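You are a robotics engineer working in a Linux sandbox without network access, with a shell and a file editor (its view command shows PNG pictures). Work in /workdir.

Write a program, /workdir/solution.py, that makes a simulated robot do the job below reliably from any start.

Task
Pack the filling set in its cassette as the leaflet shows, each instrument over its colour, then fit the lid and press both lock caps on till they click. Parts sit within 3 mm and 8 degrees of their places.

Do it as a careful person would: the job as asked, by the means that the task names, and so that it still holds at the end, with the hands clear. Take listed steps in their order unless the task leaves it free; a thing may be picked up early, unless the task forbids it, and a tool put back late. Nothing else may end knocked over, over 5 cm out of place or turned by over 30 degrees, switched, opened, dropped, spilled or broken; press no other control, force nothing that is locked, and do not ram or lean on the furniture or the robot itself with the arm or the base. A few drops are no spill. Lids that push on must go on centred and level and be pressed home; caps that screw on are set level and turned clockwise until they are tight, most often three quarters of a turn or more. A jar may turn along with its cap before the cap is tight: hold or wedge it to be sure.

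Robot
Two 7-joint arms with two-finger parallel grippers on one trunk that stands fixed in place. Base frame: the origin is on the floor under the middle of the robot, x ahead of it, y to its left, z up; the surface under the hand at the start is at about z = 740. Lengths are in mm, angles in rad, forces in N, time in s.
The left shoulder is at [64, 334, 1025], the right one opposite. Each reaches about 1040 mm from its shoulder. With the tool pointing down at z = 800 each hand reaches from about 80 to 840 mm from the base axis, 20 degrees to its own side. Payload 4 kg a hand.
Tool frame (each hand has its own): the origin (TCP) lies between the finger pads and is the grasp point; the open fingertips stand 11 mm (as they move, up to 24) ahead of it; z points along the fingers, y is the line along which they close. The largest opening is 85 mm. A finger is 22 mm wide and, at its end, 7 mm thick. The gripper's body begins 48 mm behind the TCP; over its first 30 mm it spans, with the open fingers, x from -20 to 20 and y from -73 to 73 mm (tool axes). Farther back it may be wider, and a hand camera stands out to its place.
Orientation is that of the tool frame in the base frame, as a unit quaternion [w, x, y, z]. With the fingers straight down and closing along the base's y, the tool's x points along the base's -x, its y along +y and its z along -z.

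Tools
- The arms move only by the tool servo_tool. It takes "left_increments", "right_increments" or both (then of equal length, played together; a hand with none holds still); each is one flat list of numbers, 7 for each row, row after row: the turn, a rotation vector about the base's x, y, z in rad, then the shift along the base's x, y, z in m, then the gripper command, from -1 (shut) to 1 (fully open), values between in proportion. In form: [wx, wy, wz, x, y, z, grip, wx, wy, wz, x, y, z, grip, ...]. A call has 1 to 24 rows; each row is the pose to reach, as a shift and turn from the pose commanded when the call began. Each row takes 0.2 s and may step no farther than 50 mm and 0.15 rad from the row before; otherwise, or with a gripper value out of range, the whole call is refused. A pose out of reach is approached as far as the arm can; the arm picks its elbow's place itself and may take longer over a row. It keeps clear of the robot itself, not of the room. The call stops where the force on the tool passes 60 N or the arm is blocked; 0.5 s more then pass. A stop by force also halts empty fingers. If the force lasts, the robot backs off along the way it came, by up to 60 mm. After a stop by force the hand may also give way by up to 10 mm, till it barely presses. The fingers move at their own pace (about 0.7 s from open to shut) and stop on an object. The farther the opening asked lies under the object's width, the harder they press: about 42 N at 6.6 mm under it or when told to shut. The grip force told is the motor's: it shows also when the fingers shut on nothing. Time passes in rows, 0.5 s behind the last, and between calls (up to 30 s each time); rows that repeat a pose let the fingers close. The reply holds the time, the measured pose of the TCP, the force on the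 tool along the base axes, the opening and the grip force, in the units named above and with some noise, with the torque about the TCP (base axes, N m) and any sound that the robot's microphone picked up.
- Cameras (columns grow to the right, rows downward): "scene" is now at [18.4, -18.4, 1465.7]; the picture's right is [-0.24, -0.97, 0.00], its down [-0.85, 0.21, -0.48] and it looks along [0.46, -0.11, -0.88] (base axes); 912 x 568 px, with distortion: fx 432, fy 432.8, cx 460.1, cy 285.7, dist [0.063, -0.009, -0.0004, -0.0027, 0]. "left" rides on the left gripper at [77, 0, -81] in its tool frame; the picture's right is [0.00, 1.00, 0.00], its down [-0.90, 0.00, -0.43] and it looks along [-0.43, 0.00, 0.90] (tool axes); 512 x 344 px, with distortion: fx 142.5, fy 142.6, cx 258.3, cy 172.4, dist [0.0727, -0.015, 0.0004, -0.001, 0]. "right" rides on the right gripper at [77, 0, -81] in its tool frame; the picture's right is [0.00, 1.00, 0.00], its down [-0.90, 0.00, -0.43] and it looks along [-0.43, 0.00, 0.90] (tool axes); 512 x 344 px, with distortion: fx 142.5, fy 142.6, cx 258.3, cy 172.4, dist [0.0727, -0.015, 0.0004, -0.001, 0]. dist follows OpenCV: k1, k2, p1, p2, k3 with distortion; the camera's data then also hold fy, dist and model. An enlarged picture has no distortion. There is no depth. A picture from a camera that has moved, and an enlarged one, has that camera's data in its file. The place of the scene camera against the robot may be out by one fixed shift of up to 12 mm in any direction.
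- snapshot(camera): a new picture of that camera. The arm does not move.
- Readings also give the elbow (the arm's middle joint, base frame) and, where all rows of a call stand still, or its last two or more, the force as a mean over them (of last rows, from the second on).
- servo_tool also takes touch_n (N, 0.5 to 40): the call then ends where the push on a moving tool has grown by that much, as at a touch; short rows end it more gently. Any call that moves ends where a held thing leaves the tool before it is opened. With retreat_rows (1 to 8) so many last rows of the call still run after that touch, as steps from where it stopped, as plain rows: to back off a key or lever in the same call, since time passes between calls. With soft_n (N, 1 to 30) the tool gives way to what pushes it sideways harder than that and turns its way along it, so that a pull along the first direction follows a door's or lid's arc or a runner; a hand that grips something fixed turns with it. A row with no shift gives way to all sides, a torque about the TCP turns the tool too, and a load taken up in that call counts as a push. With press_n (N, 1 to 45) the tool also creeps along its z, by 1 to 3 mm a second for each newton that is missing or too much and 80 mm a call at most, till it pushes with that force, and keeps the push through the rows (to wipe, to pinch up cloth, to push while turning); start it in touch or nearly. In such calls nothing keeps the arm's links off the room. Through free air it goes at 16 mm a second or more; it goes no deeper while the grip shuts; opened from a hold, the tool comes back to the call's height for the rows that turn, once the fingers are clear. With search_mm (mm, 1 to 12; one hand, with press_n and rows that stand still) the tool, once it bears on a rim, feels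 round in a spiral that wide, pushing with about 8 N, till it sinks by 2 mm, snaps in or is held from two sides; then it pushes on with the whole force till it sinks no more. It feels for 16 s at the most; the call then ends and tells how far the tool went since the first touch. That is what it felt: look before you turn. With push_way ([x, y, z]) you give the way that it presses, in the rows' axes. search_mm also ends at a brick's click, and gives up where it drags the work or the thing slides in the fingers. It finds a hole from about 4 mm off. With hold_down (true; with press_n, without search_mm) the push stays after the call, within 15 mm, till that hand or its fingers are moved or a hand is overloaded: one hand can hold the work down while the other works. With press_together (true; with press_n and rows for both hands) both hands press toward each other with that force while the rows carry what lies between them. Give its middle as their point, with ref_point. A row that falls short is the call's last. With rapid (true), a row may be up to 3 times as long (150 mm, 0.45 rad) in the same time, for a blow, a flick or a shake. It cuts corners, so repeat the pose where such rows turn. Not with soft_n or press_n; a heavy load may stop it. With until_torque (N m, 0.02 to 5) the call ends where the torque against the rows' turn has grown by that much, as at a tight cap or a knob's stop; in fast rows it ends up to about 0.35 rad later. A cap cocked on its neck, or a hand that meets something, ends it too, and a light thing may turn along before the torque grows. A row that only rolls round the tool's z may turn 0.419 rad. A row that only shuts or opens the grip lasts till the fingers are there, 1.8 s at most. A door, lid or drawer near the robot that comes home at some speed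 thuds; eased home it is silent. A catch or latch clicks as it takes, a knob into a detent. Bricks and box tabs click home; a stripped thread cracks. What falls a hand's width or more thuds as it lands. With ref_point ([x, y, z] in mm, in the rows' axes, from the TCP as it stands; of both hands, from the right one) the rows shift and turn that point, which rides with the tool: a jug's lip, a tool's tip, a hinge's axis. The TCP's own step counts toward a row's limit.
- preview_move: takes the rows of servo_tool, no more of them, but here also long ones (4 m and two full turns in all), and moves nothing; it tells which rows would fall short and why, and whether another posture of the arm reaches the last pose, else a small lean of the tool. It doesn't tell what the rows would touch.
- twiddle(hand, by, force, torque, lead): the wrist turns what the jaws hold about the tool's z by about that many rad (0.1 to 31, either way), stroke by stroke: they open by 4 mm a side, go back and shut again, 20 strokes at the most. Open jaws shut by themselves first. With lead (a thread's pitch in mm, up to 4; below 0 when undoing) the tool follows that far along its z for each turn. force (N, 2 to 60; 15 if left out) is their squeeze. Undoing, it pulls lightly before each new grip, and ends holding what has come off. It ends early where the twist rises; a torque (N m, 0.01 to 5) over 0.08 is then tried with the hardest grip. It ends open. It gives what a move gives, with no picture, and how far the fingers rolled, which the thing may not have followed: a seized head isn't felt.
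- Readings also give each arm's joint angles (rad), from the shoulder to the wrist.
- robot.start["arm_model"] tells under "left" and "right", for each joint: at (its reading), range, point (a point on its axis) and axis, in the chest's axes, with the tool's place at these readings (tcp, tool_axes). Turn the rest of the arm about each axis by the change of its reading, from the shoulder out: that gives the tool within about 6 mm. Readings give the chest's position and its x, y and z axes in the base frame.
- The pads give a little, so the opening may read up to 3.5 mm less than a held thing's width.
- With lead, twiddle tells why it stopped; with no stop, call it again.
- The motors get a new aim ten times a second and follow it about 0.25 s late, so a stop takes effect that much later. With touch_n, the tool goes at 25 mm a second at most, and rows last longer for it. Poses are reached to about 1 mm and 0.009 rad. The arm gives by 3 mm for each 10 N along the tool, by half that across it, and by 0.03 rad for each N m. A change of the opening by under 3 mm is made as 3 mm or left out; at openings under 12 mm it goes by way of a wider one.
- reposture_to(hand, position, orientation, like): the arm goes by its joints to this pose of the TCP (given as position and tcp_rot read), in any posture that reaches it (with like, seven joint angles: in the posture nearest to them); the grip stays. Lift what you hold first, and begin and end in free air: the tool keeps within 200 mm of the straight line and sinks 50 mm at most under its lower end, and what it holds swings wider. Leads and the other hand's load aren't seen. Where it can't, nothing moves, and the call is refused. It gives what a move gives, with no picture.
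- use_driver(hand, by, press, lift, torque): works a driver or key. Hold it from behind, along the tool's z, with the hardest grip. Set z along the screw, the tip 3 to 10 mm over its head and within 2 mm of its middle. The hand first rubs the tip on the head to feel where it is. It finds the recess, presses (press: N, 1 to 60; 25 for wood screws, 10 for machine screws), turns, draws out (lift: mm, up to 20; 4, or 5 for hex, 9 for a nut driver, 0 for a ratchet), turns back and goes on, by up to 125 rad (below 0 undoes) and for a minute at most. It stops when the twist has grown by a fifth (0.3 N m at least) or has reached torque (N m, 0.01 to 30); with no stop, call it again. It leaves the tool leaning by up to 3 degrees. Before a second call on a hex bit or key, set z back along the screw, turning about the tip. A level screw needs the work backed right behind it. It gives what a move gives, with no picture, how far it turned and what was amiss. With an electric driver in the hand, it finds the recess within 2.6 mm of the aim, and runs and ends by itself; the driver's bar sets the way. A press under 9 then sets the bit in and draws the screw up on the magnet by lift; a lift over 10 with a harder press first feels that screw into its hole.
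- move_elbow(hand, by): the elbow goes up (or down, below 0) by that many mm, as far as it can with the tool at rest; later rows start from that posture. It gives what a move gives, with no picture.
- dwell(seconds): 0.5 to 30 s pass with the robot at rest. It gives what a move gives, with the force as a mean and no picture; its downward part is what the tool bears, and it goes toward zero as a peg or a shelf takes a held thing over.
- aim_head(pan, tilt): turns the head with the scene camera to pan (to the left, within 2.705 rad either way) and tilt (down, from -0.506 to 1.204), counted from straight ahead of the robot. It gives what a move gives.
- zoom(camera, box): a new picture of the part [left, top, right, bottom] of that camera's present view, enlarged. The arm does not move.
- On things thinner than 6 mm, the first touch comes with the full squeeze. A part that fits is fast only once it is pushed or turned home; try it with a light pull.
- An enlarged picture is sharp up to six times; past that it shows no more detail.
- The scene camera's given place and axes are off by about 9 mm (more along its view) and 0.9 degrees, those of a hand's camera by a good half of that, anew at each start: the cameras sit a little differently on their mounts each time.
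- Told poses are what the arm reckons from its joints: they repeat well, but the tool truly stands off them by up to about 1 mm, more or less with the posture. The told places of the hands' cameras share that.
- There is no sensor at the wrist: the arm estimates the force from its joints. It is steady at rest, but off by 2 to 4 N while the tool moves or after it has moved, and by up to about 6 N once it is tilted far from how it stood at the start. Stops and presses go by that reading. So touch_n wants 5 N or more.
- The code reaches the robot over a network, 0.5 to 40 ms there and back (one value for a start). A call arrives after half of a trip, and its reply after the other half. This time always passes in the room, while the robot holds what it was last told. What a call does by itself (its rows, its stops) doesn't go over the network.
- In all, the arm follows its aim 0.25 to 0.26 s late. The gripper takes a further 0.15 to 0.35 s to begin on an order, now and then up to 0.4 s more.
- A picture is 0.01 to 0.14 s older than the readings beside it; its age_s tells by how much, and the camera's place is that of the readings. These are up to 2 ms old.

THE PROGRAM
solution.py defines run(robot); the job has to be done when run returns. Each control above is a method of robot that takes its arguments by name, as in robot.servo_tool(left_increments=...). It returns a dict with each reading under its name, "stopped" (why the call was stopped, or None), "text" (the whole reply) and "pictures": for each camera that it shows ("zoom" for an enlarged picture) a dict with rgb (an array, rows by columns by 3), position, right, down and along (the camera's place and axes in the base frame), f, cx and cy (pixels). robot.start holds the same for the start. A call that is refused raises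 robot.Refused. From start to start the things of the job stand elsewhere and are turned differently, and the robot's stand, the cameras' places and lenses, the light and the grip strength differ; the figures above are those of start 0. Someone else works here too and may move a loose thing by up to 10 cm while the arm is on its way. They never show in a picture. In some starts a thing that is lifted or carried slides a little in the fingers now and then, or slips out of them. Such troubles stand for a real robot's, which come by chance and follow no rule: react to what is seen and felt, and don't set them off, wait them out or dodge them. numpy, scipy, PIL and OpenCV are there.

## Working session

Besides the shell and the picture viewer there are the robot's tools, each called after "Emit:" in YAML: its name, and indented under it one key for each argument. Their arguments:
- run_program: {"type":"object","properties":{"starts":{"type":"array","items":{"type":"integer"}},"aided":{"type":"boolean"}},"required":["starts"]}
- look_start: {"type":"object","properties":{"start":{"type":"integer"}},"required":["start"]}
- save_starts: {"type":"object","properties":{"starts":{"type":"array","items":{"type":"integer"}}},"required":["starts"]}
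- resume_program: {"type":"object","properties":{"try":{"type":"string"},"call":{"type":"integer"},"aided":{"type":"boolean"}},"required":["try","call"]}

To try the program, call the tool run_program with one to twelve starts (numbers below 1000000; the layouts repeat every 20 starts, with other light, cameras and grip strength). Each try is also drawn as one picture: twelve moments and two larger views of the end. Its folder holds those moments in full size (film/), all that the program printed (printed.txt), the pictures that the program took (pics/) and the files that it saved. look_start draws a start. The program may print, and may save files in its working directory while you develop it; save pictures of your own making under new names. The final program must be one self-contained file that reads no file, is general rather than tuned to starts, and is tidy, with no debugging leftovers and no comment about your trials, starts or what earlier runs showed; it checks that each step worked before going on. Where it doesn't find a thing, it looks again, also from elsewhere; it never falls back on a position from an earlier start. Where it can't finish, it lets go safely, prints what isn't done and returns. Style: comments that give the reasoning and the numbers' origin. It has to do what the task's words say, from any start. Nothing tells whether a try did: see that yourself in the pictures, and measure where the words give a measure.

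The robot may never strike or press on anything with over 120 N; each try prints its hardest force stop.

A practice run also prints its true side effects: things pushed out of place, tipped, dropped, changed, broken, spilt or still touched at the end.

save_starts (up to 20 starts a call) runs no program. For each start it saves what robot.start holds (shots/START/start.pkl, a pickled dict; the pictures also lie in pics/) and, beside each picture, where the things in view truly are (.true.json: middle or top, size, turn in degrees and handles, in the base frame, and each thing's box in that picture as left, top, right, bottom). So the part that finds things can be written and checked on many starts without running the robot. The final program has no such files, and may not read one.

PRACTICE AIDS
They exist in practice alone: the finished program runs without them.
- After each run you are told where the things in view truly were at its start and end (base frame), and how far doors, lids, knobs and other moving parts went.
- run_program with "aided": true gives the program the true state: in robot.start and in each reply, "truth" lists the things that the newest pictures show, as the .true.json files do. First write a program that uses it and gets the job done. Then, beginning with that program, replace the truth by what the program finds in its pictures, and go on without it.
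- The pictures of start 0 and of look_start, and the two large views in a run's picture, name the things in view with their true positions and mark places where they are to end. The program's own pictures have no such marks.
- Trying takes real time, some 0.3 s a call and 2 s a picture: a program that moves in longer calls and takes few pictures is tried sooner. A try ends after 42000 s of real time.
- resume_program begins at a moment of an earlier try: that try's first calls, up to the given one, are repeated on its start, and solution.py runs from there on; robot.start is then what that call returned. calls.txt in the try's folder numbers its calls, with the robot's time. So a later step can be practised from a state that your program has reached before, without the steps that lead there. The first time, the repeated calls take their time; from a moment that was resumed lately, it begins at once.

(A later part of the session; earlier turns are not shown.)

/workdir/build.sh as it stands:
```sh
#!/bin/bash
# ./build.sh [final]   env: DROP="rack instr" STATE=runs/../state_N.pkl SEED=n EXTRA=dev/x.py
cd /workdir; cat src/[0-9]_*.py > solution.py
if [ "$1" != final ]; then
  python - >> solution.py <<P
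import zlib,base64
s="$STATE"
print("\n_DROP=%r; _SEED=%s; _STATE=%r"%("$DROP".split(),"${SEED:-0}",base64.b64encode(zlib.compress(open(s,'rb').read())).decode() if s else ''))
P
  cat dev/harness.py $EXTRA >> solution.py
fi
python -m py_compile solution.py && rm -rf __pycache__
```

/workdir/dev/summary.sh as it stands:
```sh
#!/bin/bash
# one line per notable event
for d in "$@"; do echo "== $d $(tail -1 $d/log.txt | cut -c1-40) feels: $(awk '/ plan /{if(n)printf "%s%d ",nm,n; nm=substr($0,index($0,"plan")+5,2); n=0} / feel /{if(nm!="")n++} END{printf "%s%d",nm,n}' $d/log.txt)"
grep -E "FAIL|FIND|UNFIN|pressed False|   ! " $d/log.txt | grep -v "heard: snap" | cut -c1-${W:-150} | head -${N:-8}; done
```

Emit:
resume_program:
  try: "039_start300"
  call: 800
  aided: true

```text
start 300: the program ran to its end; ended at 1872 s after 166 calls; force stops 0; side effects: none; picture: runs/044_start300/film.png
truly, at the start (base frame, mm): small bur holder middle [341.0, -150.0, 762.0], turned -90.0 degrees; small steel pot middle [257.0, -253.0, 762.0], turned -164.0 degrees; indicator card middle [291.0, -150.0, 762.0], turned -90.0 degrees; notched rack middle [338.0, -30.0, 759.0], turned 0.0 degrees; notched rack middle [288.0, -30.0, 759.0], turned 0.0 degrees; red handled mirror middle [361.0, -341.0, 763.0], turned -90.0 degrees; orange handled probe middle [451.0, -340.0, 763.0], turned -90.0 degrees; yellow handled probe middle [540.0, -339.0, 763.0], turned -90.0 degrees; green handled excavator middle [316.0, -327.0, 763.0], turned -90.0 degrees; blue handled plugger middle [496.0, -327.0, 763.0], turned -90.0 degrees; purple handled burnisher middle [406.0, -327.0, 763.0], turned -90.0 degrees; slotted steel lid middle [449.0, 153.0, 760.0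], turned 0.0 degrees; lock cap middle [288.0, 185.0, 757.0], turned -90.0 degrees; lock cap middle [289.0, 149.0, 757.0], turned 113.0 degrees; leaflet middle [693.0, -77.0, 873.0], turned -91.0 degrees; filling set cassette middle [474.0, -85.0, 771.0], turned -90.0 degrees
truly, at the end (base frame, mm): small bur holder middle [551.0, -28.0, 765.0], turned -90.0 degrees; small steel pot middle [552.0, -148.0, 765.0], turned 20.0 degrees; indicator card middle [551.0, -90.0, 765.0], turned -90.0 degrees; notched rack middle [459.0, -126.0, 762.0], turned 90.0 degrees; notched rack middle [458.0, -42.0, 762.0], turned -90.0 degrees; red handled mirror middle [399.0, -100.0, 766.0], turned -90.0 degrees; orange handled probe middle [423.0, -98.0, 766.0], turned -90.0 degrees; yellow handled probe middle [448.0, -98.0, 766.0], turned -90.0 degrees; green handled excavator middle [470.0, -84.0, 766.0], turned -90.0 degrees; blue handled plugger middle [494.0, -85.0, 766.0], turned -90.0 degrees; purple handled burnisher middle [518.0, -84.0, 766.0], turned -90.0 degrees; slotted steel lid middle [449.0, 153.0, 760.0], turned 0.0 degrees; lock cap middle [288.0, 185.0, 757.0], turned -90.0 degrees; lock cap middle [289.0, 149.0, 757.0], turned 113.0 degrees; orange t-shirt middle [725.0, 320.0, 779.0], its own corners (two of the hem, then the upper outer ends) [[644.0, 325.0, 746.0], [720.0, 343.0, 745.0], [741.0, 222.0, 745.0], [664.0, 393.0, 747.0]], the middle of its top edge [817.0, 268.0, 746.0], 17% lying open; linen tub middle [716.0, 310.0, 782.0], turned -90.0 degrees
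Stopped: stop
Not done: lid, lock cap, lock cap
```

```bash
cd /workdir && cp -r src /tmp/src_045 && ./build.sh && tail -c 300 solution.py && grep -n "^_DROP" solution.py | cut -c1-80; df -h /workdir | tail -1; du -sh runs
```

```text
 p.home))
Job.lower, Job.pack, Job.choose, Job.__init__ = _l, _p, _c, _i
if _STATE:
    Job.survey = lambda j: None; _check = Job.check_contents; Job.check_contents = lambda j: j.lid.packed or _check(j)
_run = run
def run(robot):
    _run(_Robot(robot)); _log('end', f"{_time.time()-_S['t0']:.0f}s")
1522:_DROP=[]; _SEED=0; _STATE=''
/dev/vda        252G  9.0G   73G  12% /
7.5G	runs
```

Emit:
run_program:
  starts: [212,213,214,215,216,217,218,219,220,221,222,223]

```text
start 212: the program ran to its end; ended at 696 s after 578 calls; force stops 0; side effects: none; picture: runs/045_start212/film.png
truly, at the start (base frame, mm): small bur holder middle [341.0, -100.0, 762.0], turned -90.0 degrees; small steel pot middle [265.0, -195.0, 762.0], turned 45.0 degrees; indicator card middle [291.0, -100.0, 762.0], turned -90.0 degrees; notched rack middle [338.0, 20.0, 759.0], turned 0.0 degrees; notched rack middle [288.0, 20.0, 759.0], turned 0.0 degrees; red handled mirror middle [361.0, -291.0, 763.0], turned -90.0 degrees; orange handled probe middle [451.0, -290.0, 763.0], turned -90.0 degrees; yellow handled probe middle [540.0, -289.0, 763.0], turned -90.0 degrees; green handled excavator middle [316.0, -277.0, 763.0], turned -90.0 degrees; blue handled plugger middle [496.0, -277.0, 763.0], turned -90.0 degrees; purple handled burnisher middle [406.0, -277.0, 763.0], turned -90.0 degrees; slotted steel lid middle [449.0, 203.0, 760.0], turned 0.0 degrees; lock cap middle [288.0, 235.0, 757.0], turned -90.0 degrees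; lock cap middle [299.0, 144.0, 757.0], turned -95.0 degrees; leaflet middle [697.0, -33.0, 873.0], turned -91.0 degrees; filling set cassette middle [474.0, -35.0, 771.0], turned -90.0 degrees
truly, at the end (base frame, mm): small bur holder middle [552.0, 21.0, 765.0], turned -90.0 degrees; small steel pot middle [551.0, -99.0, 765.0], turned -138.0 degrees; indicator card middle [551.0, -40.0, 765.0], turned -90.0 degrees; notched rack middle [460.0, -76.0, 762.0], turned -90.0 degrees; notched rack middle [459.0, 8.0, 762.0], turned -90.0 degrees; red handled mirror middle [400.0, -48.0, 766.0], turned -90.0 degrees; orange handled probe middle [424.0, -47.0, 766.0], turned -90.0 degrees; yellow handled probe middle [446.0, -48.0, 766.0], turned -90.0 degrees; green handled excavator middle [472.0, -35.0, 766.0], turned -90.0 degrees; blue handled plugger middle [495.0, -35.0, 766.0], turned -90.0 degrees; purple handled burnisher middle [520.0, -34.0, 766.0], turned -90.0 degrees; slotted steel lid middle [475.0, -35.0, 790.0], turned -90.0 degrees; lock cap middle [475.0, -146.0, 791.0], turned -27.0 degrees; lock cap middle [474.0, 76.0, 791.0], turned -125.0 degrees; orange t-shirt middle [725.0, 370.0, 779.0], its own corners (two of the hem, then the upper outer ends) [[644.0, 375.0, 746.0], [720.0, 393.0, 745.0], [741.0, 272.0, 745.0], [664.0, 443.0, 747.0]], the middle of its top edge [817.0, 318.0, 746.0], 17% lying open; linen tub middle [716.0, 360.0, 782.0], turned -90.0 degrees
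The set is packed and locked.

start 213: the program ran to its end; ended at 681 s after 575 calls; force stops 0; side effects: none; picture: runs/045_start213/film.png
truly, at the start (base frame, mm): small bur holder middle [341.0, -100.0, 762.0], turned -90.0 degrees; small steel pot middle [539.0, -194.0, 762.0], turned 156.0 degrees; indicator card middle [291.0, -100.0, 762.0], turned -90.0 degrees; notched rack middle [338.0, 20.0, 759.0], turned 0.0 degrees; notched rack middle [288.0, 20.0, 759.0], turned 0.0 degrees; red handled mirror middle [361.0, -291.0, 763.0], turned -90.0 degrees; orange handled probe middle [451.0, -290.0, 763.0], turned -90.0 degrees; yellow handled probe middle [540.0, -289.0, 763.0], turned -90.0 degrees; green handled excavator middle [316.0, -277.0, 763.0], turned -90.0 degrees; blue handled plugger middle [496.0, -277.0, 763.0], turned -90.0 degrees; purple handled burnisher middle [406.0, -277.0, 763.0], turned -90.0 degrees; slotted steel lid middle [449.0, 203.0, 760.0], turned 0.0 degrees; lock cap middle [284.0, 119.0, 757.0], turned 93.0 degrees; lock cap middle [297.0, 198.0, 757.0], turned -50.0 degrees; filling set cassette middle [474.0, -35.0, 771.0], turned -90.0 degrees; work board middle [416.0, -35.0, 751.0], turned -90.0 degrees
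truly, at the end (base frame, mm): small bur holder middle [551.0, 22.0, 765.0], turned -90.0 degrees; small steel pot middle [551.0, -98.0, 765.0], turned 133.0 degrees; indicator card middle [551.0, -40.0, 765.0], turned -90.0 degrees; notched rack middle [459.0, 7.0, 762.0], turned -90.0 degrees; notched rack middle [459.0, -76.0, 762.0], turned -90.0 degrees; red handled mirror middle [399.0, -49.0, 766.0], turned -90.0 degrees; orange handled probe middle [423.0, -48.0, 766.0], turned -90.0 degrees; yellow handled probe middle [445.0, -46.0, 766.0], turned -90.0 degrees; green handled excavator middle [471.0, -35.0, 766.0], turned -90.0 degrees; blue handled plugger middle [494.0, -35.0, 766.0], turned -90.0 degrees; purple handled burnisher middle [519.0, -34.0, 766.0], turned -90.0 degrees; slotted steel lid middle [474.0, -34.0, 790.0], turned -90.0 degrees; lock cap middle [474.0, -145.0, 791.0], turned 62.0 degrees; lock cap middle [474.0, 77.0, 791.0], turned 12.0 degrees; orange t-shirt middle [725.0, 370.0, 779.0], its own corners (two of the hem, then the upper outer ends) [[644.0, 375.0, 746.0], [720.0, 393.0, 745.0], [741.0, 272.0, 745.0], [664.0, 443.0, 747.0]], the middle of its top edge [817.0, 318.0, 746.0], 17% lying open; linen tub middle [716.0, 360.0, 782.0], turned -90.0 degrees
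The set is packed and locked.

start 214: the program ran to its end; ended at 785 s after 633 calls; force stops 0; side effects: none; picture: runs/045_start214/film.png
truly, at the start (base frame, mm): small bur holder middle [425.0, -53.0, 762.0], turned -5.0 degrees; small steel pot middle [317.0, -135.0, 751.0], turned 82.0 degrees; indicator card middle [391.0, -50.0, 762.0], turned -90.0 degrees; notched rack middle [438.0, 70.0, 759.0], turned 0.0 degrees; notched rack middle [388.0, 70.0, 759.0], turned 0.0 degrees; red handled mirror middle [461.0, -241.0, 763.0], turned -90.0 degrees; orange handled probe middle [551.0, -240.0, 763.0], turned -90.0 degrees; yellow handled probe middle [640.0, -239.0, 763.0], turned -90.0 degrees; green handled excavator middle [416.0, -227.0, 763.0], turned -90.0 degrees; blue handled plugger middle [596.0, -227.0, 763.0], turned -90.0 degrees; purple handled burnisher middle [506.0, -227.0, 763.0], turned -90.0 degrees; slotted steel lid middle [549.0, 253.0, 760.0], turned 0.0 degrees; lock cap middle [405.0, 268.0, 757.0], turned 89.0 degrees; lock cap middle [392.0, 183.0, 757.0], turned 47.0 degrees; filling set cassette middle [574.0, 15.0, 771.0], turned -90.0 degrees; work board middle [516.0, 15.0, 751.0], turned -90.0 degrees
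truly, at the end (base frame, mm): small bur holder middle [651.0, 71.0, 765.0], turned 90.0 degrees; small steel pot middle [651.0, -48.0, 765.0], turned -131.0 degrees; indicator card middle [651.0, 10.0, 765.0], turned -90.0 degrees; notched rack middle [559.0, 58.0, 762.0], turned -90.0 degrees; notched rack middle [559.0, -26.0, 762.0], turned -90.0 degrees; red handled mirror middle [499.0, 1.0, 766.0], turned -90.0 degrees; orange handled probe middle [523.0, 3.0, 766.0], turned -90.0 degrees; yellow handled probe middle [546.0, 3.0, 766.0], turned -90.0 degrees; green handled excavator middle [571.0, 15.0, 766.0], turned -90.0 degrees; blue handled plugger middle [595.0, 16.0, 766.0], turned -90.0 degrees; purple handled burnisher middle [619.0, 16.0, 766.0], turned -89.0 degrees; slotted steel lid middle [573.0, 15.0, 790.0], turned -90.0 degrees; lock cap middle [574.0, 127.0, 791.0], turned 59.0 degrees; lock cap middle [574.0, -95.0, 791.0], turned 47.0 degrees; linen tub middle [816.0, 410.0, 782.0], turned -90.0 degrees; orange t-shirt middle [825.0, 420.0, 779.0], its own corners (two of the hem, then the upper outer ends) [[744.0, 425.0, 746.0], [820.0, 443.0, 745.0], [841.0, 322.0, 745.0], [764.0, 493.0, 747.0]], the middle of its top edge [917.0, 368.0, 746.0], 17% lying open
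The set is packed and locked.

start 215: the program ran to its end; ended at 306 s after 240 calls; force stops 0; side effects: none; picture: runs/045_start215/film.png
truly, at the start (base frame, mm): small bur holder middle [341.0, -150.0, 762.0], turned -90.0 degrees; small steel pot middle [243.0, -229.0, 756.0], turned 119.0 degrees; indicator card middle [291.0, -150.0, 762.0], turned -90.0 degrees; notched rack middle [338.0, -30.0, 759.0], turned 0.0 degrees; notched rack middle [292.0, -1.0, 759.0], turned 173.0 degrees; red handled mirror middle [361.0, -341.0, 763.0], turned -90.0 degrees; orange handled probe middle [451.0, -340.0, 763.0], turned -90.0 degrees; yellow handled probe middle [540.0, -339.0, 763.0], turned -90.0 degrees; green handled excavator middle [316.0, -327.0, 763.0], turned -90.0 degrees; blue handled plugger middle [496.0, -327.0, 763.0], turned -90.0 degrees; purple handled burnisher middle [406.0, -327.0, 763.0], turned -90.0 degrees; slotted steel lid middle [449.0, 153.0, 760.0], turned 0.0 degrees; lock cap middle [302.0, 215.0, 757.0], turned 93.0 degrees; lock cap middle [295.0, 138.0, 757.0], turned 23.0 degrees; leaflet middle [700.0, -78.0, 873.0], turned -92.0 degrees; filling set cassette middle [474.0, -85.0, 771.0], turned -90.0 degrees
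truly, at the end (base frame, mm): small bur holder middle [341.0, -150.0, 762.0], turned -90.0 degrees; small steel pot middle [243.0, -229.0, 756.0], turned 120.0 degrees; indicator card middle [291.0, -150.0, 762.0], turned -90.0 degrees; notched rack middle [459.0, -127.0, 762.0], turned -90.0 degrees; notched rack middle [459.0, -42.0, 762.0], turned 90.0 degrees; red handled mirror middle [399.0, -99.0, 766.0], turned -90.0 degrees; orange handled probe middle [423.0, -99.0, 766.0], turned -90.0 degrees; yellow handled probe middle [445.0, -97.0, 766.0], turned -90.0 degrees; green handled excavator middle [316.0, -327.0, 763.0], turned -90.0 degrees; blue handled plugger middle [496.0, -327.0, 763.0], turned -90.0 degrees; purple handled burnisher middle [406.0, -327.0, 763.0], turned -90.0 degrees; slotted steel lid middle [449.0, 153.0, 760.0], turned 0.0 degrees; lock cap middle [302.0, 215.0, 757.0], turned 93.0 degrees; lock cap middle [295.0, 138.0, 757.0], turned 23.0 degrees; orange t-shirt middle [725.0, 320.0, 779.0], its own corners (two of the hem, then the upper outer ends) [[644.0, 325.0, 746.0], [720.0, 343.0, 745.0], [741.0, 222.0, 745.0], [664.0, 393.0, 747.0]], the middle of its top edge [817.0, 268.0, 746.0], 17% lying open; linen tub middle [716.0, 310.0, 782.0], turned -90.0 degrees
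Stopped: the green instrument can't be gripped where it lies
Not done: green instrument, blue instrument, purple instrument, card, pot, bur holder, lid, lock cap, lock cap

start 216: the program ran to its end; ended at 640 s after 552 calls; force stops 0; side effects: none; picture: runs/045_start216/film.png
truly, at the start (base frame, mm): small bur holder middle [341.0, -50.0, 762.0], turned -90.0 degrees; small steel pot middle [283.0, -158.0, 762.0], turned -76.0 degrees; indicator card middle [291.0, -50.0, 762.0], turned -90.0 degrees; notched rack middle [338.0, 70.0, 759.0], turned 0.0 degrees; notched rack middle [288.0, 70.0, 759.0], turned 0.0 degrees; red handled mirror middle [361.0, -241.0, 763.0], turned -90.0 degrees; orange handled probe middle [451.0, -240.0, 763.0], turned -90.0 degrees; yellow handled probe middle [540.0, -239.0, 763.0], turned -90.0 degrees; green handled excavator middle [316.0, -227.0, 763.0], turned -90.0 degrees; blue handled plugger middle [496.0, -227.0, 763.0], turned -90.0 degrees; purple handled burnisher middle [406.0, -227.0, 763.0], turned -90.0 degrees; slotted steel lid middle [449.0, 253.0, 760.0], turned 0.0 degrees; lock cap middle [279.0, 262.0, 757.0], turned 94.0 degrees; lock cap middle [288.0, 215.0, 757.0], turned -90.0 degrees; filling set cassette middle [474.0, 15.0, 771.0], turned -90.0 degrees; work board middle [416.0, 15.0, 751.0], turned -90.0 degrees
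truly, at the end (base frame, mm): small bur holder middle [550.0, 72.0, 765.0], turned -90.0 degrees; small steel pot middle [550.0, -48.0, 765.0], turned 106.0 degrees; indicator card middle [550.0, 9.0, 765.0], turned -90.0 degrees; notched rack middle [459.0, 58.0, 762.0], turned -90.0 degrees; notched rack middle [458.0, -26.0, 762.0], turned -90.0 degrees; red handled mirror middle [399.0, 2.0, 766.0], turned -90.0 degrees; orange handled probe middle [422.0, 3.0, 766.0], turned -90.0 degrees; yellow handled probe middle [445.0, 3.0, 766.0], turned -90.0 degrees; green handled excavator middle [471.0, 16.0, 766.0], turned -90.0 degrees; blue handled plugger middle [494.0, 16.0, 766.0], turned -90.0 degrees; purple handled burnisher middle [519.0, 16.0, 766.0], turned -90.0 degrees; slotted steel lid middle [474.0, 15.0, 790.0], turned -90.0 degrees; lock cap middle [473.0, 127.0, 791.0], turned 153.0 degrees; lock cap middle [473.0, -95.0, 791.0], turned -30.0 degrees; orange t-shirt middle [725.0, 420.0, 779.0], its own corners (two of the hem, then the upper outer ends) [[644.0, 425.0, 746.0], [720.0, 443.0, 745.0], [741.0, 322.0, 745.0], [664.0, 493.0, 747.0]], the middle of its top edge [817.0, 368.0, 746.0], 17% lying open; linen tub middle [716.0, 410.0, 782.0], turned -90.0 degrees
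The set is packed and locked.

start 217: the program ran to its end; ended at 894 s after 666 calls; force stops 0; side effects: none; picture: runs/045_start217/film.png
truly, at the start (base frame, mm): small bur holder middle [444.0, -139.0, 762.0], turned 11.0 degrees; small steel pot middle [325.0, 10.0, 751.0], turned 87.0 degrees; indicator card middle [391.0, -100.0, 762.0], turned -90.0 degrees; notched rack middle [438.0, 20.0, 759.0], turned 0.0 degrees; notched rack middle [388.0, 20.0, 759.0], turned 0.0 degrees; red handled mirror middle [461.0, -291.0, 763.0], turned -90.0 degrees; orange handled probe middle [551.0, -290.0, 763.0], turned -90.0 degrees; yellow handled probe middle [640.0, -289.0, 763.0], turned -90.0 degrees; green handled excavator middle [416.0, -277.0, 763.0], turned -90.0 degrees; blue handled plugger middle [596.0, -277.0, 763.0], turned -90.0 degrees; purple handled burnisher middle [506.0, -277.0, 763.0], turned -90.0 degrees; slotted steel lid middle [549.0, 203.0, 760.0], turned 0.0 degrees; lock cap middle [401.0, 248.0, 757.0], turned -26.0 degrees; lock cap middle [402.0, 149.0, 757.0], turned 36.0 degrees; filling set cassette middle [574.0, -35.0, 771.0], turned -90.0 degrees; work board middle [516.0, -35.0, 751.0], turned -90.0 degrees
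truly, at the end (base frame, mm): small bur holder middle [652.0, 22.0, 765.0], turned 90.0 degrees; small steel pot middle [651.0, -98.0, 765.0], turned 93.0 degrees; indicator card middle [652.0, -40.0, 765.0], turned -90.0 degrees; notched rack middle [559.0, 8.0, 762.0], turned 90.0 degrees; notched rack middle [560.0, -76.0, 762.0], turned 90.0 degrees; red handled mirror middle [500.0, -49.0, 766.0], turned -90.0 degrees; orange handled probe middle [524.0, -48.0, 766.0], turned -90.0 degrees; yellow handled probe middle [546.0, -47.0, 766.0], turned -90.0 degrees; green handled excavator middle [571.0, -35.0, 766.0], turned -90.0 degrees; blue handled plugger middle [596.0, -35.0, 766.0], turned -90.0 degrees; purple handled burnisher middle [620.0, -34.0, 766.0], turned -90.0 degrees; slotted steel lid middle [575.0, -35.0, 790.0], turned -90.0 degrees; lock cap middle [574.0, 77.0, 791.0], turned -57.0 degrees; lock cap middle [575.0, -145.0, 791.0], turned 35.0 degrees; linen tub middle [816.0, 360.0, 782.0], turned -90.0 degrees; orange t-shirt middle [825.0, 370.0, 779.0], its own corners (two of the hem, then the upper outer ends) [[744.0, 375.0, 746.0], [820.0, 393.0, 745.0], [841.0, 272.0, 745.0], [764.0, 443.0, 747.0]], the middle of its top edge [917.0, 318.0, 746.0], 17% lying open
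The set is packed and locked.

start 218: the program ran to its end; ended at 732 s after 578 calls; force stops 0; side effects: none; picture: runs/045_start218/film.png
truly, at the start (base frame, mm): small bur holder middle [341.0, -100.0, 762.0], turned -90.0 degrees; small steel pot middle [278.0, -185.0, 762.0], turned -110.0 degrees; indicator card middle [291.0, -100.0, 762.0], turned -90.0 degrees; notched rack middle [338.0, 20.0, 759.0], turned 0.0 degrees; notched rack middle [288.0, 20.0, 759.0], turned 0.0 degrees; red handled mirror middle [361.0, -291.0, 763.0], turned -90.0 degrees; orange handled probe middle [451.0, -290.0, 763.0], turned -90.0 degrees; yellow handled probe middle [540.0, -289.0, 763.0], turned -90.0 degrees; green handled excavator middle [316.0, -277.0, 763.0], turned -90.0 degrees; blue handled plugger middle [496.0, -277.0, 763.0], turned -90.0 degrees; purple handled burnisher middle [406.0, -277.0, 763.0], turned -90.0 degrees; slotted steel lid middle [449.0, 203.0, 760.0], turned 0.0 degrees; lock cap middle [288.0, 235.0, 757.0], turned -90.0 degrees; lock cap middle [293.0, 118.0, 757.0], turned -75.0 degrees; filling set cassette middle [474.0, -35.0, 771.0], turned -90.0 degrees; work board middle [416.0, -35.0, 751.0], turned -90.0 degrees
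truly, at the end (base frame, mm): small bur holder middle [551.0, 21.0, 765.0], turned -90.0 degrees; small steel pot middle [552.0, -99.0, 765.0], turned 10.0 degrees; indicator card middle [552.0, -40.0, 765.0], turned -90.0 degrees; notched rack middle [459.0, -76.0, 762.0], turned -90.0 degrees; notched rack middle [459.0, 7.0, 762.0], turned -90.0 degrees; red handled mirror middle [399.0, -49.0, 766.0], turned -90.0 degrees; orange handled probe middle [423.0, -48.0, 766.0], turned -90.0 degrees; yellow handled probe middle [446.0, -47.0, 766.0], turned -90.0 degrees; green handled excavator middle [471.0, -36.0, 766.0], turned -90.0 degrees; blue handled plugger middle [495.0, -35.0, 766.0], turned -90.0 degrees; purple handled burnisher middle [519.0, -34.0, 766.0], turned -90.0 degrees; slotted steel lid middle [474.0, -34.0, 790.0], turned -90.0 degrees; lock cap middle [474.0, 77.0, 791.0], turned -84.0 degrees; lock cap middle [475.0, -145.0, 791.0], turned -106.0 degrees; orange t-shirt middle [725.0, 370.0, 779.0], its own corners (two of the hem, then the upper outer ends) [[644.0, 375.0, 746.0], [720.0, 393.0, 745.0], [741.0, 272.0, 745.0], [664.0, 443.0, 747.0]], the middle of its top edge [817.0, 318.0, 746.0], 17% lying open; linen tub middle [716.0, 360.0, 782.0], turned -90.0 degrees
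The set is packed and locked.

start 219: the program ran to its end; ended at 709 s after 607 calls; force stops 0; side effects: none; picture: runs/045_start219/film.png
truly, at the start (base frame, mm): small bur holder middle [541.0, -100.0, 762.0], turned -90.0 degrees; small steel pot middle [653.0, -189.0, 762.0], turned 66.0 degrees; indicator card middle [491.0, -100.0, 762.0], turned -90.0 degrees; notched rack middle [538.0, 20.0, 759.0], turned 0.0 degrees; notched rack middle [488.0, 20.0, 759.0], turned 0.0 degrees; red handled mirror middle [561.0, -291.0, 763.0], turned -90.0 degrees; orange handled probe middle [651.0, -290.0, 763.0], turned -90.0 degrees; yellow handled probe middle [740.0, -289.0, 763.0], turned -90.0 degrees; green handled excavator middle [516.0, -277.0, 763.0], turned -90.0 degrees; blue handled plugger middle [696.0, -277.0, 763.0], turned -90.0 degrees; purple handled burnisher middle [606.0, -277.0, 763.0], turned -90.0 degrees; slotted steel lid middle [646.0, 226.0, 760.0], turned 179.0 degrees; lock cap middle [490.0, 257.0, 757.0], turned -130.0 degrees; lock cap middle [479.0, 184.0, 757.0], turned -136.0 degrees; work board middle [616.0, -35.0, 751.0], turned -90.0 degrees; filling set cassette middle [674.0, -35.0, 771.0], turned -90.0 degrees
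truly, at the end (base frame, mm): small bur holder middle [751.0, 22.0, 765.0], turned -90.0 degrees; small steel pot middle [752.0, -99.0, 765.0], turned 2.0 degrees; indicator card middle [751.0, -41.0, 765.0], turned -90.0 degrees; notched rack middle [659.0, -76.0, 762.0], turned -90.0 degrees; notched rack middle [659.0, 7.0, 762.0], turned -90.0 degrees; red handled mirror middle [600.0, -48.0, 766.0], turned -90.0 degrees; orange handled probe middle [623.0, -48.0, 766.0], turned -90.0 degrees; yellow handled probe middle [645.0, -47.0, 766.0], turned -90.0 degrees; green handled excavator middle [671.0, -34.0, 766.0], turned -90.0 degrees; blue handled plugger middle [695.0, -34.0, 766.0], turned -90.0 degrees; purple handled burnisher middle [719.0, -35.0, 766.0], turned -90.0 degrees; slotted steel lid middle [675.0, -34.0, 790.0], turned 90.0 degrees; lock cap middle [674.0, -145.0, 791.0], turned 133.0 degrees; lock cap middle [674.0, 77.0, 791.0], turned -131.0 degrees; work board middle [616.0, -35.0, 751.0], turned -90.0 degrees
The set is packed and locked.

start 220: the program ran to its end; ended at 701 s after 587 calls; force stops 0; side effects: none; picture: runs/045_start220/film.png
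truly, at the start (base frame, mm): small bur holder middle [341.0, -150.0, 762.0], turned -90.0 degrees; small steel pot middle [257.0, -253.0, 762.0], turned -164.0 degrees; indicator card middle [291.0, -150.0, 762.0], turned -90.0 degrees; notched rack middle [338.0, -30.0, 759.0], turned 0.0 degrees; notched rack middle [288.0, -30.0, 759.0], turned 0.0 degrees; red handled mirror middle [361.0, -341.0, 763.0], turned -90.0 degrees; orange handled probe middle [451.0, -340.0, 763.0], turned -90.0 degrees; yellow handled probe middle [540.0, -339.0, 763.0], turned -90.0 degrees; green handled excavator middle [316.0, -327.0, 763.0], turned -90.0 degrees; blue handled plugger middle [496.0, -327.0, 763.0], turned -90.0 degrees; purple handled burnisher middle [406.0, -327.0, 763.0], turned -90.0 degrees; slotted steel lid middle [449.0, 153.0, 760.0], turned 0.0 degrees; lock cap middle [288.0, 185.0, 757.0], turned -90.0 degrees; lock cap middle [289.0, 149.0, 757.0], turned 113.0 degrees; leaflet middle [693.0, -77.0, 873.0], turned -91.0 degrees; filling set cassette middle [474.0, -85.0, 771.0], turned -90.0 degrees
truly, at the end (base frame, mm): small bur holder middle [551.0, -29.0, 765.0], turned -90.0 degrees; indicator card middle [551.0, -90.0, 765.0], turned -90.0 degrees; notched rack middle [459.0, -42.0, 762.0], turned -90.0 degrees; notched rack middle [460.0, -126.0, 762.0], turned -90.0 degrees; red handled mirror middle [400.0, -98.0, 766.0], turned -90.0 degrees; orange handled probe middle [424.0, -97.0, 766.0], turned -90.0 degrees; yellow handled probe middle [446.0, -97.0, 766.0], turned -90.0 degrees; green handled excavator middle [471.0, -85.0, 766.0], turned -90.0 degrees; blue handled plugger middle [495.0, -84.0, 766.0], turned -90.0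 degrees; purple handled burnisher middle [519.0, -84.0, 766.0], turned -90.0 degrees; slotted steel lid middle [474.0, -84.0, 790.0], turned -90.0 degrees; lock cap middle [474.0, -195.0, 791.0], turned -2.0 degrees; lock cap middle [474.0, 27.0, 791.0], turned 143.0 degrees; orange t-shirt middle [725.0, 320.0, 779.0], its own corners (two of the hem, then the upper outer ends) [[644.0, 325.0, 746.0], [720.0, 343.0, 745.0], [741.0, 222.0, 745.0], [664.0, 393.0, 747.0]], the middle of its top edge [817.0, 268.0, 746.0], 17% lying open; linen tub middle [716.0, 310.0, 782.0], turned -90.0 degrees; filling set cassette middle [474.0, -84.0, 771.0], turned -90.0 degrees
The set is packed and locked.

start 221: the program ran to its end; ended at 1026 s after 944 calls; force stops 0; side effects: none; picture: runs/045_start221/film.png
truly, at the start (base frame, mm): small bur holder middle [320.0, 125.0, 762.0], turned 171.0 degrees; small steel pot middle [243.0, 4.0, 756.0], turned 150.0 degrees; indicator card middle [291.0, -100.0, 762.0], turned -90.0 degrees; notched rack middle [338.0, 20.0, 759.0], turned 0.0 degrees; notched rack middle [288.0, 20.0, 759.0], turned 0.0 degrees; red handled mirror middle [361.0, -291.0, 763.0], turned -90.0 degrees; orange handled probe middle [451.0, -290.0, 763.0], turned -90.0 degrees; yellow handled probe middle [540.0, -289.0, 763.0], turned -90.0 degrees; green handled excavator middle [316.0, -277.0, 763.0], turned -90.0 degrees; blue handled plugger middle [496.0, -277.0, 763.0], turned -90.0 degrees; purple handled burnisher middle [406.0, -277.0, 763.0], turned -90.0 degrees; slotted steel lid middle [470.0, 264.0, 760.0], turned -92.0 degrees; lock cap middle [287.0, 264.0, 757.0], turned -105.0 degrees; lock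 cap middle [281.0, 174.0, 757.0], turned 37.0 degrees; filling set cassette middle [474.0, -35.0, 771.0], turned -90.0 degrees; work board middle [416.0, -35.0, 751.0], turned -90.0 degrees
truly, at the end (base frame, mm): small bur holder middle [552.0, 22.0, 765.0], turned -90.0 degrees; small steel pot middle [552.0, -98.0, 765.0], turned -30.0 degrees; indicator card middle [551.0, -41.0, 765.0], turned -90.0 degrees; notched rack middle [460.0, 7.0, 762.0], turned -90.0 degrees; notched rack middle [460.0, -76.0, 762.0], turned -90.0 degrees; red handled mirror middle [400.0, -48.0, 766.0], turned -90.0 degrees; orange handled probe middle [424.0, -47.0, 766.0], turned -90.0 degrees; yellow handled probe middle [446.0, -47.0, 766.0], turned -90.0 degrees; green handled excavator middle [471.0, -34.0, 766.0], turned -90.0 degrees; blue handled plugger middle [496.0, -34.0, 766.0], turned -90.0 degrees; purple handled burnisher middle [520.0, -35.0, 766.0], turned -90.0 degrees; slotted steel lid middle [474.0, -34.0, 790.0], turned -90.0 degrees; lock cap middle [475.0, 77.0, 791.0], turned -74.0 degrees; lock cap middle [475.0, -145.0, 791.0], turned 102.0 degrees; orange t-shirt middle [725.0, 370.0, 779.0], its own corners (two of the hem, then the upper outer ends) [[644.0, 375.0, 746.0], [720.0, 393.0, 745.0], [741.0, 272.0, 745.0], [664.0, 443.0, 747.0]], the middle of its top edge [817.0, 318.0, 746.0], 17% lying open; linen tub middle [716.0, 360.0, 782.0], turned -90.0 degrees
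The set is packed and locked.

start 222: the program ran to its end; ended at 629 s after 545 calls; force stops 0; side effects: none; picture: runs/045_start222/film.png
truly, at the start (base frame, mm): small bur holder middle [341.0, -50.0, 762.0], turned -90.0 degrees; small steel pot middle [277.0, -137.0, 762.0], turned -27.0 degrees; indicator card middle [291.0, -50.0, 762.0], turned -90.0 degrees; notched rack middle [338.0, 70.0, 759.0], turned 0.0 degrees; notched rack middle [288.0, 70.0, 759.0], turned 0.0 degrees; red handled mirror middle [361.0, -241.0, 763.0], turned -90.0 degrees; orange handled probe middle [451.0, -240.0, 763.0], turned -90.0 degrees; yellow handled probe middle [540.0, -240.0, 763.0], turned -90.0 degrees; green handled excavator middle [316.0, -227.0, 763.0], turned -90.0 degrees; blue handled plugger middle [496.0, -227.0, 763.0], turned -90.0 degrees; purple handled burnisher middle [406.0, -227.0, 763.0], turned -90.0 degrees; slotted steel lid middle [449.0, 253.0, 760.0], turned 0.0 degrees; lock cap middle [288.0, 285.0, 757.0], turned -90.0 degrees; lock cap middle [288.0, 215.0, 757.0], turned -90.0 degrees; filling set cassette middle [474.0, 15.0, 771.0], turned -90.0 degrees; leaflet middle [695.0, -9.0, 873.0], turned -90.0 degrees
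truly, at the end (base frame, mm): small bur holder middle [551.0, 71.0, 765.0], turned -90.0 degrees; small steel pot middle [551.0, -48.0, 765.0], turned 34.0 degrees; indicator card middle [551.0, 9.0, 765.0], turned -90.0 degrees; notched rack middle [459.0, 58.0, 762.0], turned -90.0 degrees; notched rack middle [459.0, -26.0, 762.0], turned -90.0 degrees; red handled mirror middle [400.0, 2.0, 766.0], turned -90.0 degrees; orange handled probe middle [423.0, 2.0, 766.0], turned -90.0 degrees; yellow handled probe middle [446.0, 3.0, 766.0], turned -90.0 degrees; green handled excavator middle [471.0, 15.0, 766.0], turned -90.0 degrees; blue handled plugger middle [495.0, 15.0, 766.0], turned -90.0 degrees; purple handled burnisher middle [519.0, 15.0, 766.0], turned -90.0 degrees; slotted steel lid middle [475.0, 15.0, 790.0], turned -90.0 degrees; lock cap middle [474.0, 126.0, 791.0], turned -69.0 degrees; lock cap middle [474.0, -96.0, 791.0], turned -30.0 degrees; orange t-shirt middle [725.0, 420.0, 779.0], its own corners (two of the hem, then the upper outer ends) [[644.0, 425.0, 746.0], [720.0, 443.0, 745.0], [741.0, 322.0, 745.0], [664.0, 493.0, 747.0]], the middle of its top edge [817.0, 367.0, 746.0], 17% lying open; linen tub middle [716.0, 410.0, 782.0], turned -90.0 degrees
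The set is packed and locked.

start 223: the program ran to its end; ended at 615 s after 522 calls; force stops 0; side effects: none; picture: runs/045_start223/film.png
truly, at the start (base frame, mm): small bur holder middle [402.0, -169.0, 762.0], turned 95.0 degrees; small steel pot middle [308.0, -272.0, 762.0], turned 30.0 degrees; indicator card middle [341.0, -150.0, 762.0], turned -90.0 degrees; notched rack middle [388.0, -30.0, 759.0], turned 0.0 degrees; notched rack middle [348.0, 11.0, 759.0], turned -8.0 degrees; red handled mirror middle [411.0, -341.0, 763.0], turned -90.0 degrees; orange handled probe middle [501.0, -340.0, 763.0], turned -90.0 degrees; yellow handled probe middle [590.0, -339.0, 763.0], turned -90.0 degrees; green handled excavator middle [366.0, -327.0, 763.0], turned -90.0 degrees; blue handled plugger middle [546.0, -327.0, 763.0], turned -90.0 degrees; purple handled burnisher middle [456.0, -327.0, 763.0], turned -90.0 degrees; slotted steel lid middle [499.0, 153.0, 760.0], turned 0.0 degrees; lock cap middle [338.0, 185.0, 757.0], turned -90.0 degrees; lock cap middle [340.0, 144.0, 757.0], turned 26.0 degrees; filling set cassette middle [524.0, -85.0, 771.0], turned -90.0 degrees; work board middle [466.0, -85.0, 751.0], turned -90.0 degrees
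truly, at the end (base frame, mm): small bur holder middle [602.0, -29.0, 765.0], turned 90.0 degrees; small steel pot middle [602.0, -148.0, 765.0], turned 150.0 degrees; indicator card middle [601.0, -91.0, 765.0], turned -90.0 degrees; notched rack middle [510.0, -126.0, 762.0], turned -90.0 degrees; notched rack middle [510.0, -42.0, 762.0], turned -90.0 degrees; red handled mirror middle [450.0, -98.0, 766.0], turned -90.0 degrees; orange handled probe middle [474.0, -98.0, 766.0], turned -90.0 degrees; yellow handled probe middle [496.0, -98.0, 766.0], turned -90.0 degrees; green handled excavator middle [522.0, -85.0, 766.0], turned -90.0 degrees; blue handled plugger middle [546.0, -85.0, 766.0], turned -90.0 degrees; purple handled burnisher middle [569.0, -85.0, 766.0], turned -90.0 degrees; slotted steel lid middle [525.0, -84.0, 790.0], turned -90.0 degrees; lock cap middle [525.0, 27.0, 791.0], turned -87.0 degrees; lock cap middle [525.0, -195.0, 791.0], turned -5.0 degrees; orange t-shirt middle [775.0, 320.0, 779.0], its own corners (two of the hem, then the upper outer ends) [[694.0, 325.0, 746.0], [770.0, 343.0, 745.0], [791.0, 222.0, 745.0], [714.0, 393.0, 747.0]], the middle of its top edge [867.0, 268.0, 746.0], 17% lying open; linen tub middle [766.0, 310.0, 782.0], turned -90.0 degrees
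The set is packed and locked.
```

```bash
cd /workdir && tail -22 runs/045_start215/log.txt | cut -c1-330; N=6 W=170 dev/summary.sh runs/045_start21[2-46-9] runs/045_start22?
```

```text
[ 190  250.0]    follow #30 0.89 (-22.0,-242.3,13.0|-90.0 t0) -> (-23.0,-242.4,13.0|-90.1 t0)
[ 192  252.1]    follow #31 0.89 (-23.0,-242.4,13.0|-90.1 t0) -> (-23.1,-242.3,13.0|-90.2 t0)
[ 194  255.4]    grip 0 10.0 34.0
[ 198  259.5]      inhand 0.77 [-0.2, 0.3, -0.1, -0.0, -0.1, 0.2] slid 0.81 [-0.5, 0.3, -0.8, -0.0, -0.2, 0.3]
[ 198  259.5]    follow #32 0.83 (0.0,0.0,0.0|-0.0 t0) -> (-0.0,-0.5,0.0|-0.0 t0)
[ 199  260.9]      held (-50.9,0.7,65.5|-90.1 t0) [-50.9   0.7  65.5] 10.0 []
[ 208  268.9]    feel -0.15 off [-0.1  -0.18] lag 1.85 F [-1.0, -2.9, 4.8] w 10.0
[ 210  271.4]    grip 12.5 12.4 0.0
[ 213  273.8]    follow #33 0.71 (-51.0,0.0,15.5|-90.0 t0) -> (-51.7,-0.5,15.5|-90.6 t0)
[ 213  273.8] packed orange instrument (-51.7,-0.5,15.5|-90.6 t0)
[ 214  273.8] plan yellow instrument right (68.1,-242.2,13.0|-89.9 t0) (-27.0,0.0,15.5|-90.0 t0) w 9 lean 0 0
[ 216  277.4]    follow #34 0.88 (68.1,-242.2,13.0|-89.9 t0) -> (67.0,-241.7,13.0|-90.1 t0)
[ 218  279.4]    follow #35 0.89 (67.0,-241.7,13.0|-90.1 t0) -> (67.2,-242.0,13.0|-90.1 t0)
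[ 220  282.9]    grip 0 9.2 33.8
[ 224  287.0]      inhand 0.81 [0.0, -0.0, -0.0, 0.0, -0.0, 0.1] slid 0.81 [0.5, -0.1, -1.7, 0.0, 1.2, 0.1]
[ 224  287.0]    follow #36 0.83 (0.0,0.0,0.0|-0.0 t0) -> (-0.3,-0.1,0.0|-0.1 t0)
[ 225  288.4]      held (-26.9,-0.3,64.4|-89.9 t0) [-26.9  -0.3  64.4] 9.2 []
[ 231  294.2]    feel 5.67 off [0.17 0.64] lag 1.67 F [-1.5, -0.7, 2.9] w 9.2
[ 233  296.7]    grip 12.5 12.4 0.1
[ 236  299.1]    follow #37 0.76 (-27.0,0.0,15.5|-90.0 t0) -> (-26.9,0.5,15.5|-89.9 t0)
[ 236  299.1] packed yellow instrument (-26.9,0.5,15.5|-89.9 t0)
[ 240  306.2] end 1479s
== runs/045_start212 [ 578  695.7] end 2036s feels: no1 no1 re1 or1 ye1 gr1 bl1 pu1 ca2 po1 bu1 li1 lo2 lo2
[ 102  160.2] TAKE FAILED notched rack
[ 106  163.8] FIND notched rack (-144.5,84.0,0.0|-89.9 t0) []
[ 366  455.8]    ! servo_tool stopped in row 6 (left hand): the held thing left the tool; the commanded pose is now the measured one ['stopped in row 6 (left hand): the h
[ 366  455.8]    MOVE FAILED [ 0.48  0.   -0.18] [0.   0.23 0.16] [0.853, 0.747, -0.354, 1.55, 0.023, 0.733, 0.972]
[ 366  455.8] LOWER FAILED pot 0.0
[ 385  481.5] FIND pot (-208.6,-159.8,0.0|0.0 t0) []
== runs/045_start213 [ 575  681.3] end 2025s feels: no1 no3 re1 or1 ye1 gr1 bl1 pu1 ca3 po1 bu1 li1 lo2 lo2
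[ 109  165.2] FIND bur holder (-132.9,-65.2,0.0|-90.0 t0) []
[ 298  368.0]    ! servo_tool stopped in row 3 (right hand): the held thing left the tool; the commanded pose is now the measured one ['stopped in row 3 (right hand): the
[ 298  368.0] LOWER FAILED blue instrument 0.0
[ 305  374.4] FIND blue instrument (21.0,-130.9,27.5|-90.3 t13) []
== runs/045_start214 [ 633  784.6] end 2175s feels: no1 no1 re1 or1 ye1 gr1 bl1 pu1 ca2 po1 po1 po1 bu3 li1 lo2 lo2
== runs/045_start216 [ 552  640.4] end 1952s feels: no1 no1 re1 or1 ye1 gr1 bl1 pu1 ca4 po1 bu2 li1 lo2 lo2
== runs/045_start217 [ 666  894.0] end 2342s feels: no1 no1 re1 or1 ye1 gr1 bl1 pu1 ca2 po1 po1 po1 bu1 bu1 li1 lo2 lo2
[ 134  234.7] FIND pot (-237.0,44.5,1.0|177.7 t90) []
[ 283  397.5]    ! servo_tool stopped in row 5 (right hand): the held thing left the tool; the commanded pose is now the measured one ['stopped in row 5 (right hand): the
[ 283  397.5]    MOVE FAILED [-0.28  0.12 -0.2 ] [-0.01  0.02 -0.02] [0.056, 0.564, -0.094, 1.89, 0.03, 0.88, 1.403]
[ 283  397.5] LOWER FAILED green instrument 0.0
[ 290  404.1] FIND green instrument (-158.2,-242.7,13.0|-89.8 t0) []
== runs/045_start218 [ 578  731.7] end 2094s feels: no1 no1 re1 or1 ye1 gr1 bl1 pu1 ca2 po1 bu1 li1 lo2 lo2
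[ 113  243.5] FIND notched rack (-186.1,54.7,0.0|-90.0 t0) []
[ 526  679.8] TAKE FAILED lock cap
[ 532  685.1] FIND lock cap (-150.4,207.5,0.0|0.0 t0) []
== runs/045_start219 [ 607  709.3] end 1992s feels: no1 no1 re1 or3 ye3 gr1 bl1 pu1 ca3 po2 bu1 li1 lo2 lo2
[ 433  515.9]    ! servo_tool stopped in row 5 (right hand): the held thing left the tool; the commanded pose is now the measured one ['stopped in row 5 (right hand): the
[ 433  515.9]    MOVE FAILED [ 0.3   0.15 -0.33] [ 0.14 -0.04 -0.08] [0.761, 0.623, 0.358, 1.792, -0.168, 0.527, -0.363]
[ 433  515.9] LOWER FAILED bur holder 29.2
[ 442  525.6] FIND bur holder (-133.5,-67.4,0.0|95.4 t0) []
== runs/045_start220 [ 587  700.5] end 2033s feels: no1 no1 re1 or1 ye1 gr1 bl1 pu1 ca2 po1 bu1 li1 lo2 lo2
[  97  152.6] TAKE FAILED notched rack
[ 101  155.5] FIND notched rack (-189.1,119.6,0.0|90.1 t0) []
[ 191  265.7]    ! servo_tool stopped in row 5 (right hand): the held thing left the tool; the commanded pose is now the measured one ['stopped in row 5 (right hand): the
[ 191  265.7]    MOVE FAILED [-0.12  0.46  0.2 ] [ 0.05 -0.09 -0.03] [-0.183, 0.63, -0.283, 1.782, 0.19, 0.949, 1.382]
[ 191  265.7] LOWER FAILED orange instrument 0.0
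[ 198  272.2] FIND orange instrument (-22.9,-241.7,13.0|-90.0 t0) []
== runs/045_start221 [ 944 1025.7] end 2592s feels: no22 no1 no22 no2 re1 or1 ye1 gr1 bl1 pu1 ca12 po1 bu1 li1 lo2 lo2
[ 260  299.7] LOWER FAILED notched rack 11.7
[ 279  320.5] FIND notched rack (-185.2,55.1,0.0|90.0 t0) []
[ 446  487.7] LOWER FAILED notched rack 11.7
[ 464  508.0] FIND notched rack (-135.7,55.5,0.0|89.8 t0) []
[ 802  877.2]    ! servo_tool stopped in row 5 (left hand): the held thing left the tool; the commanded pose is now the measured one ['stopped in row 5 (left hand): the h
[ 802  877.2]    MOVE FAILED [-0.18  0.01  0.35] [-0.   -0.21 -0.06] [0.014, 0.536, -0.199, 1.906, 0.155, 0.714, 1.299]
== runs/045_start222 [ 545  628.9] end 1882s feels: no1 no1 re1 or1 ye1 gr1 bl1 pu1 ca2 po1 bu1 li1 lo2 lo2
== runs/045_start223 [ 522  614.6] end 1941s feels: no1 no1 re1 or1 ye1 gr1 bl1 pu1 ca2 po1 bu1 li1 lo2 lo2
```

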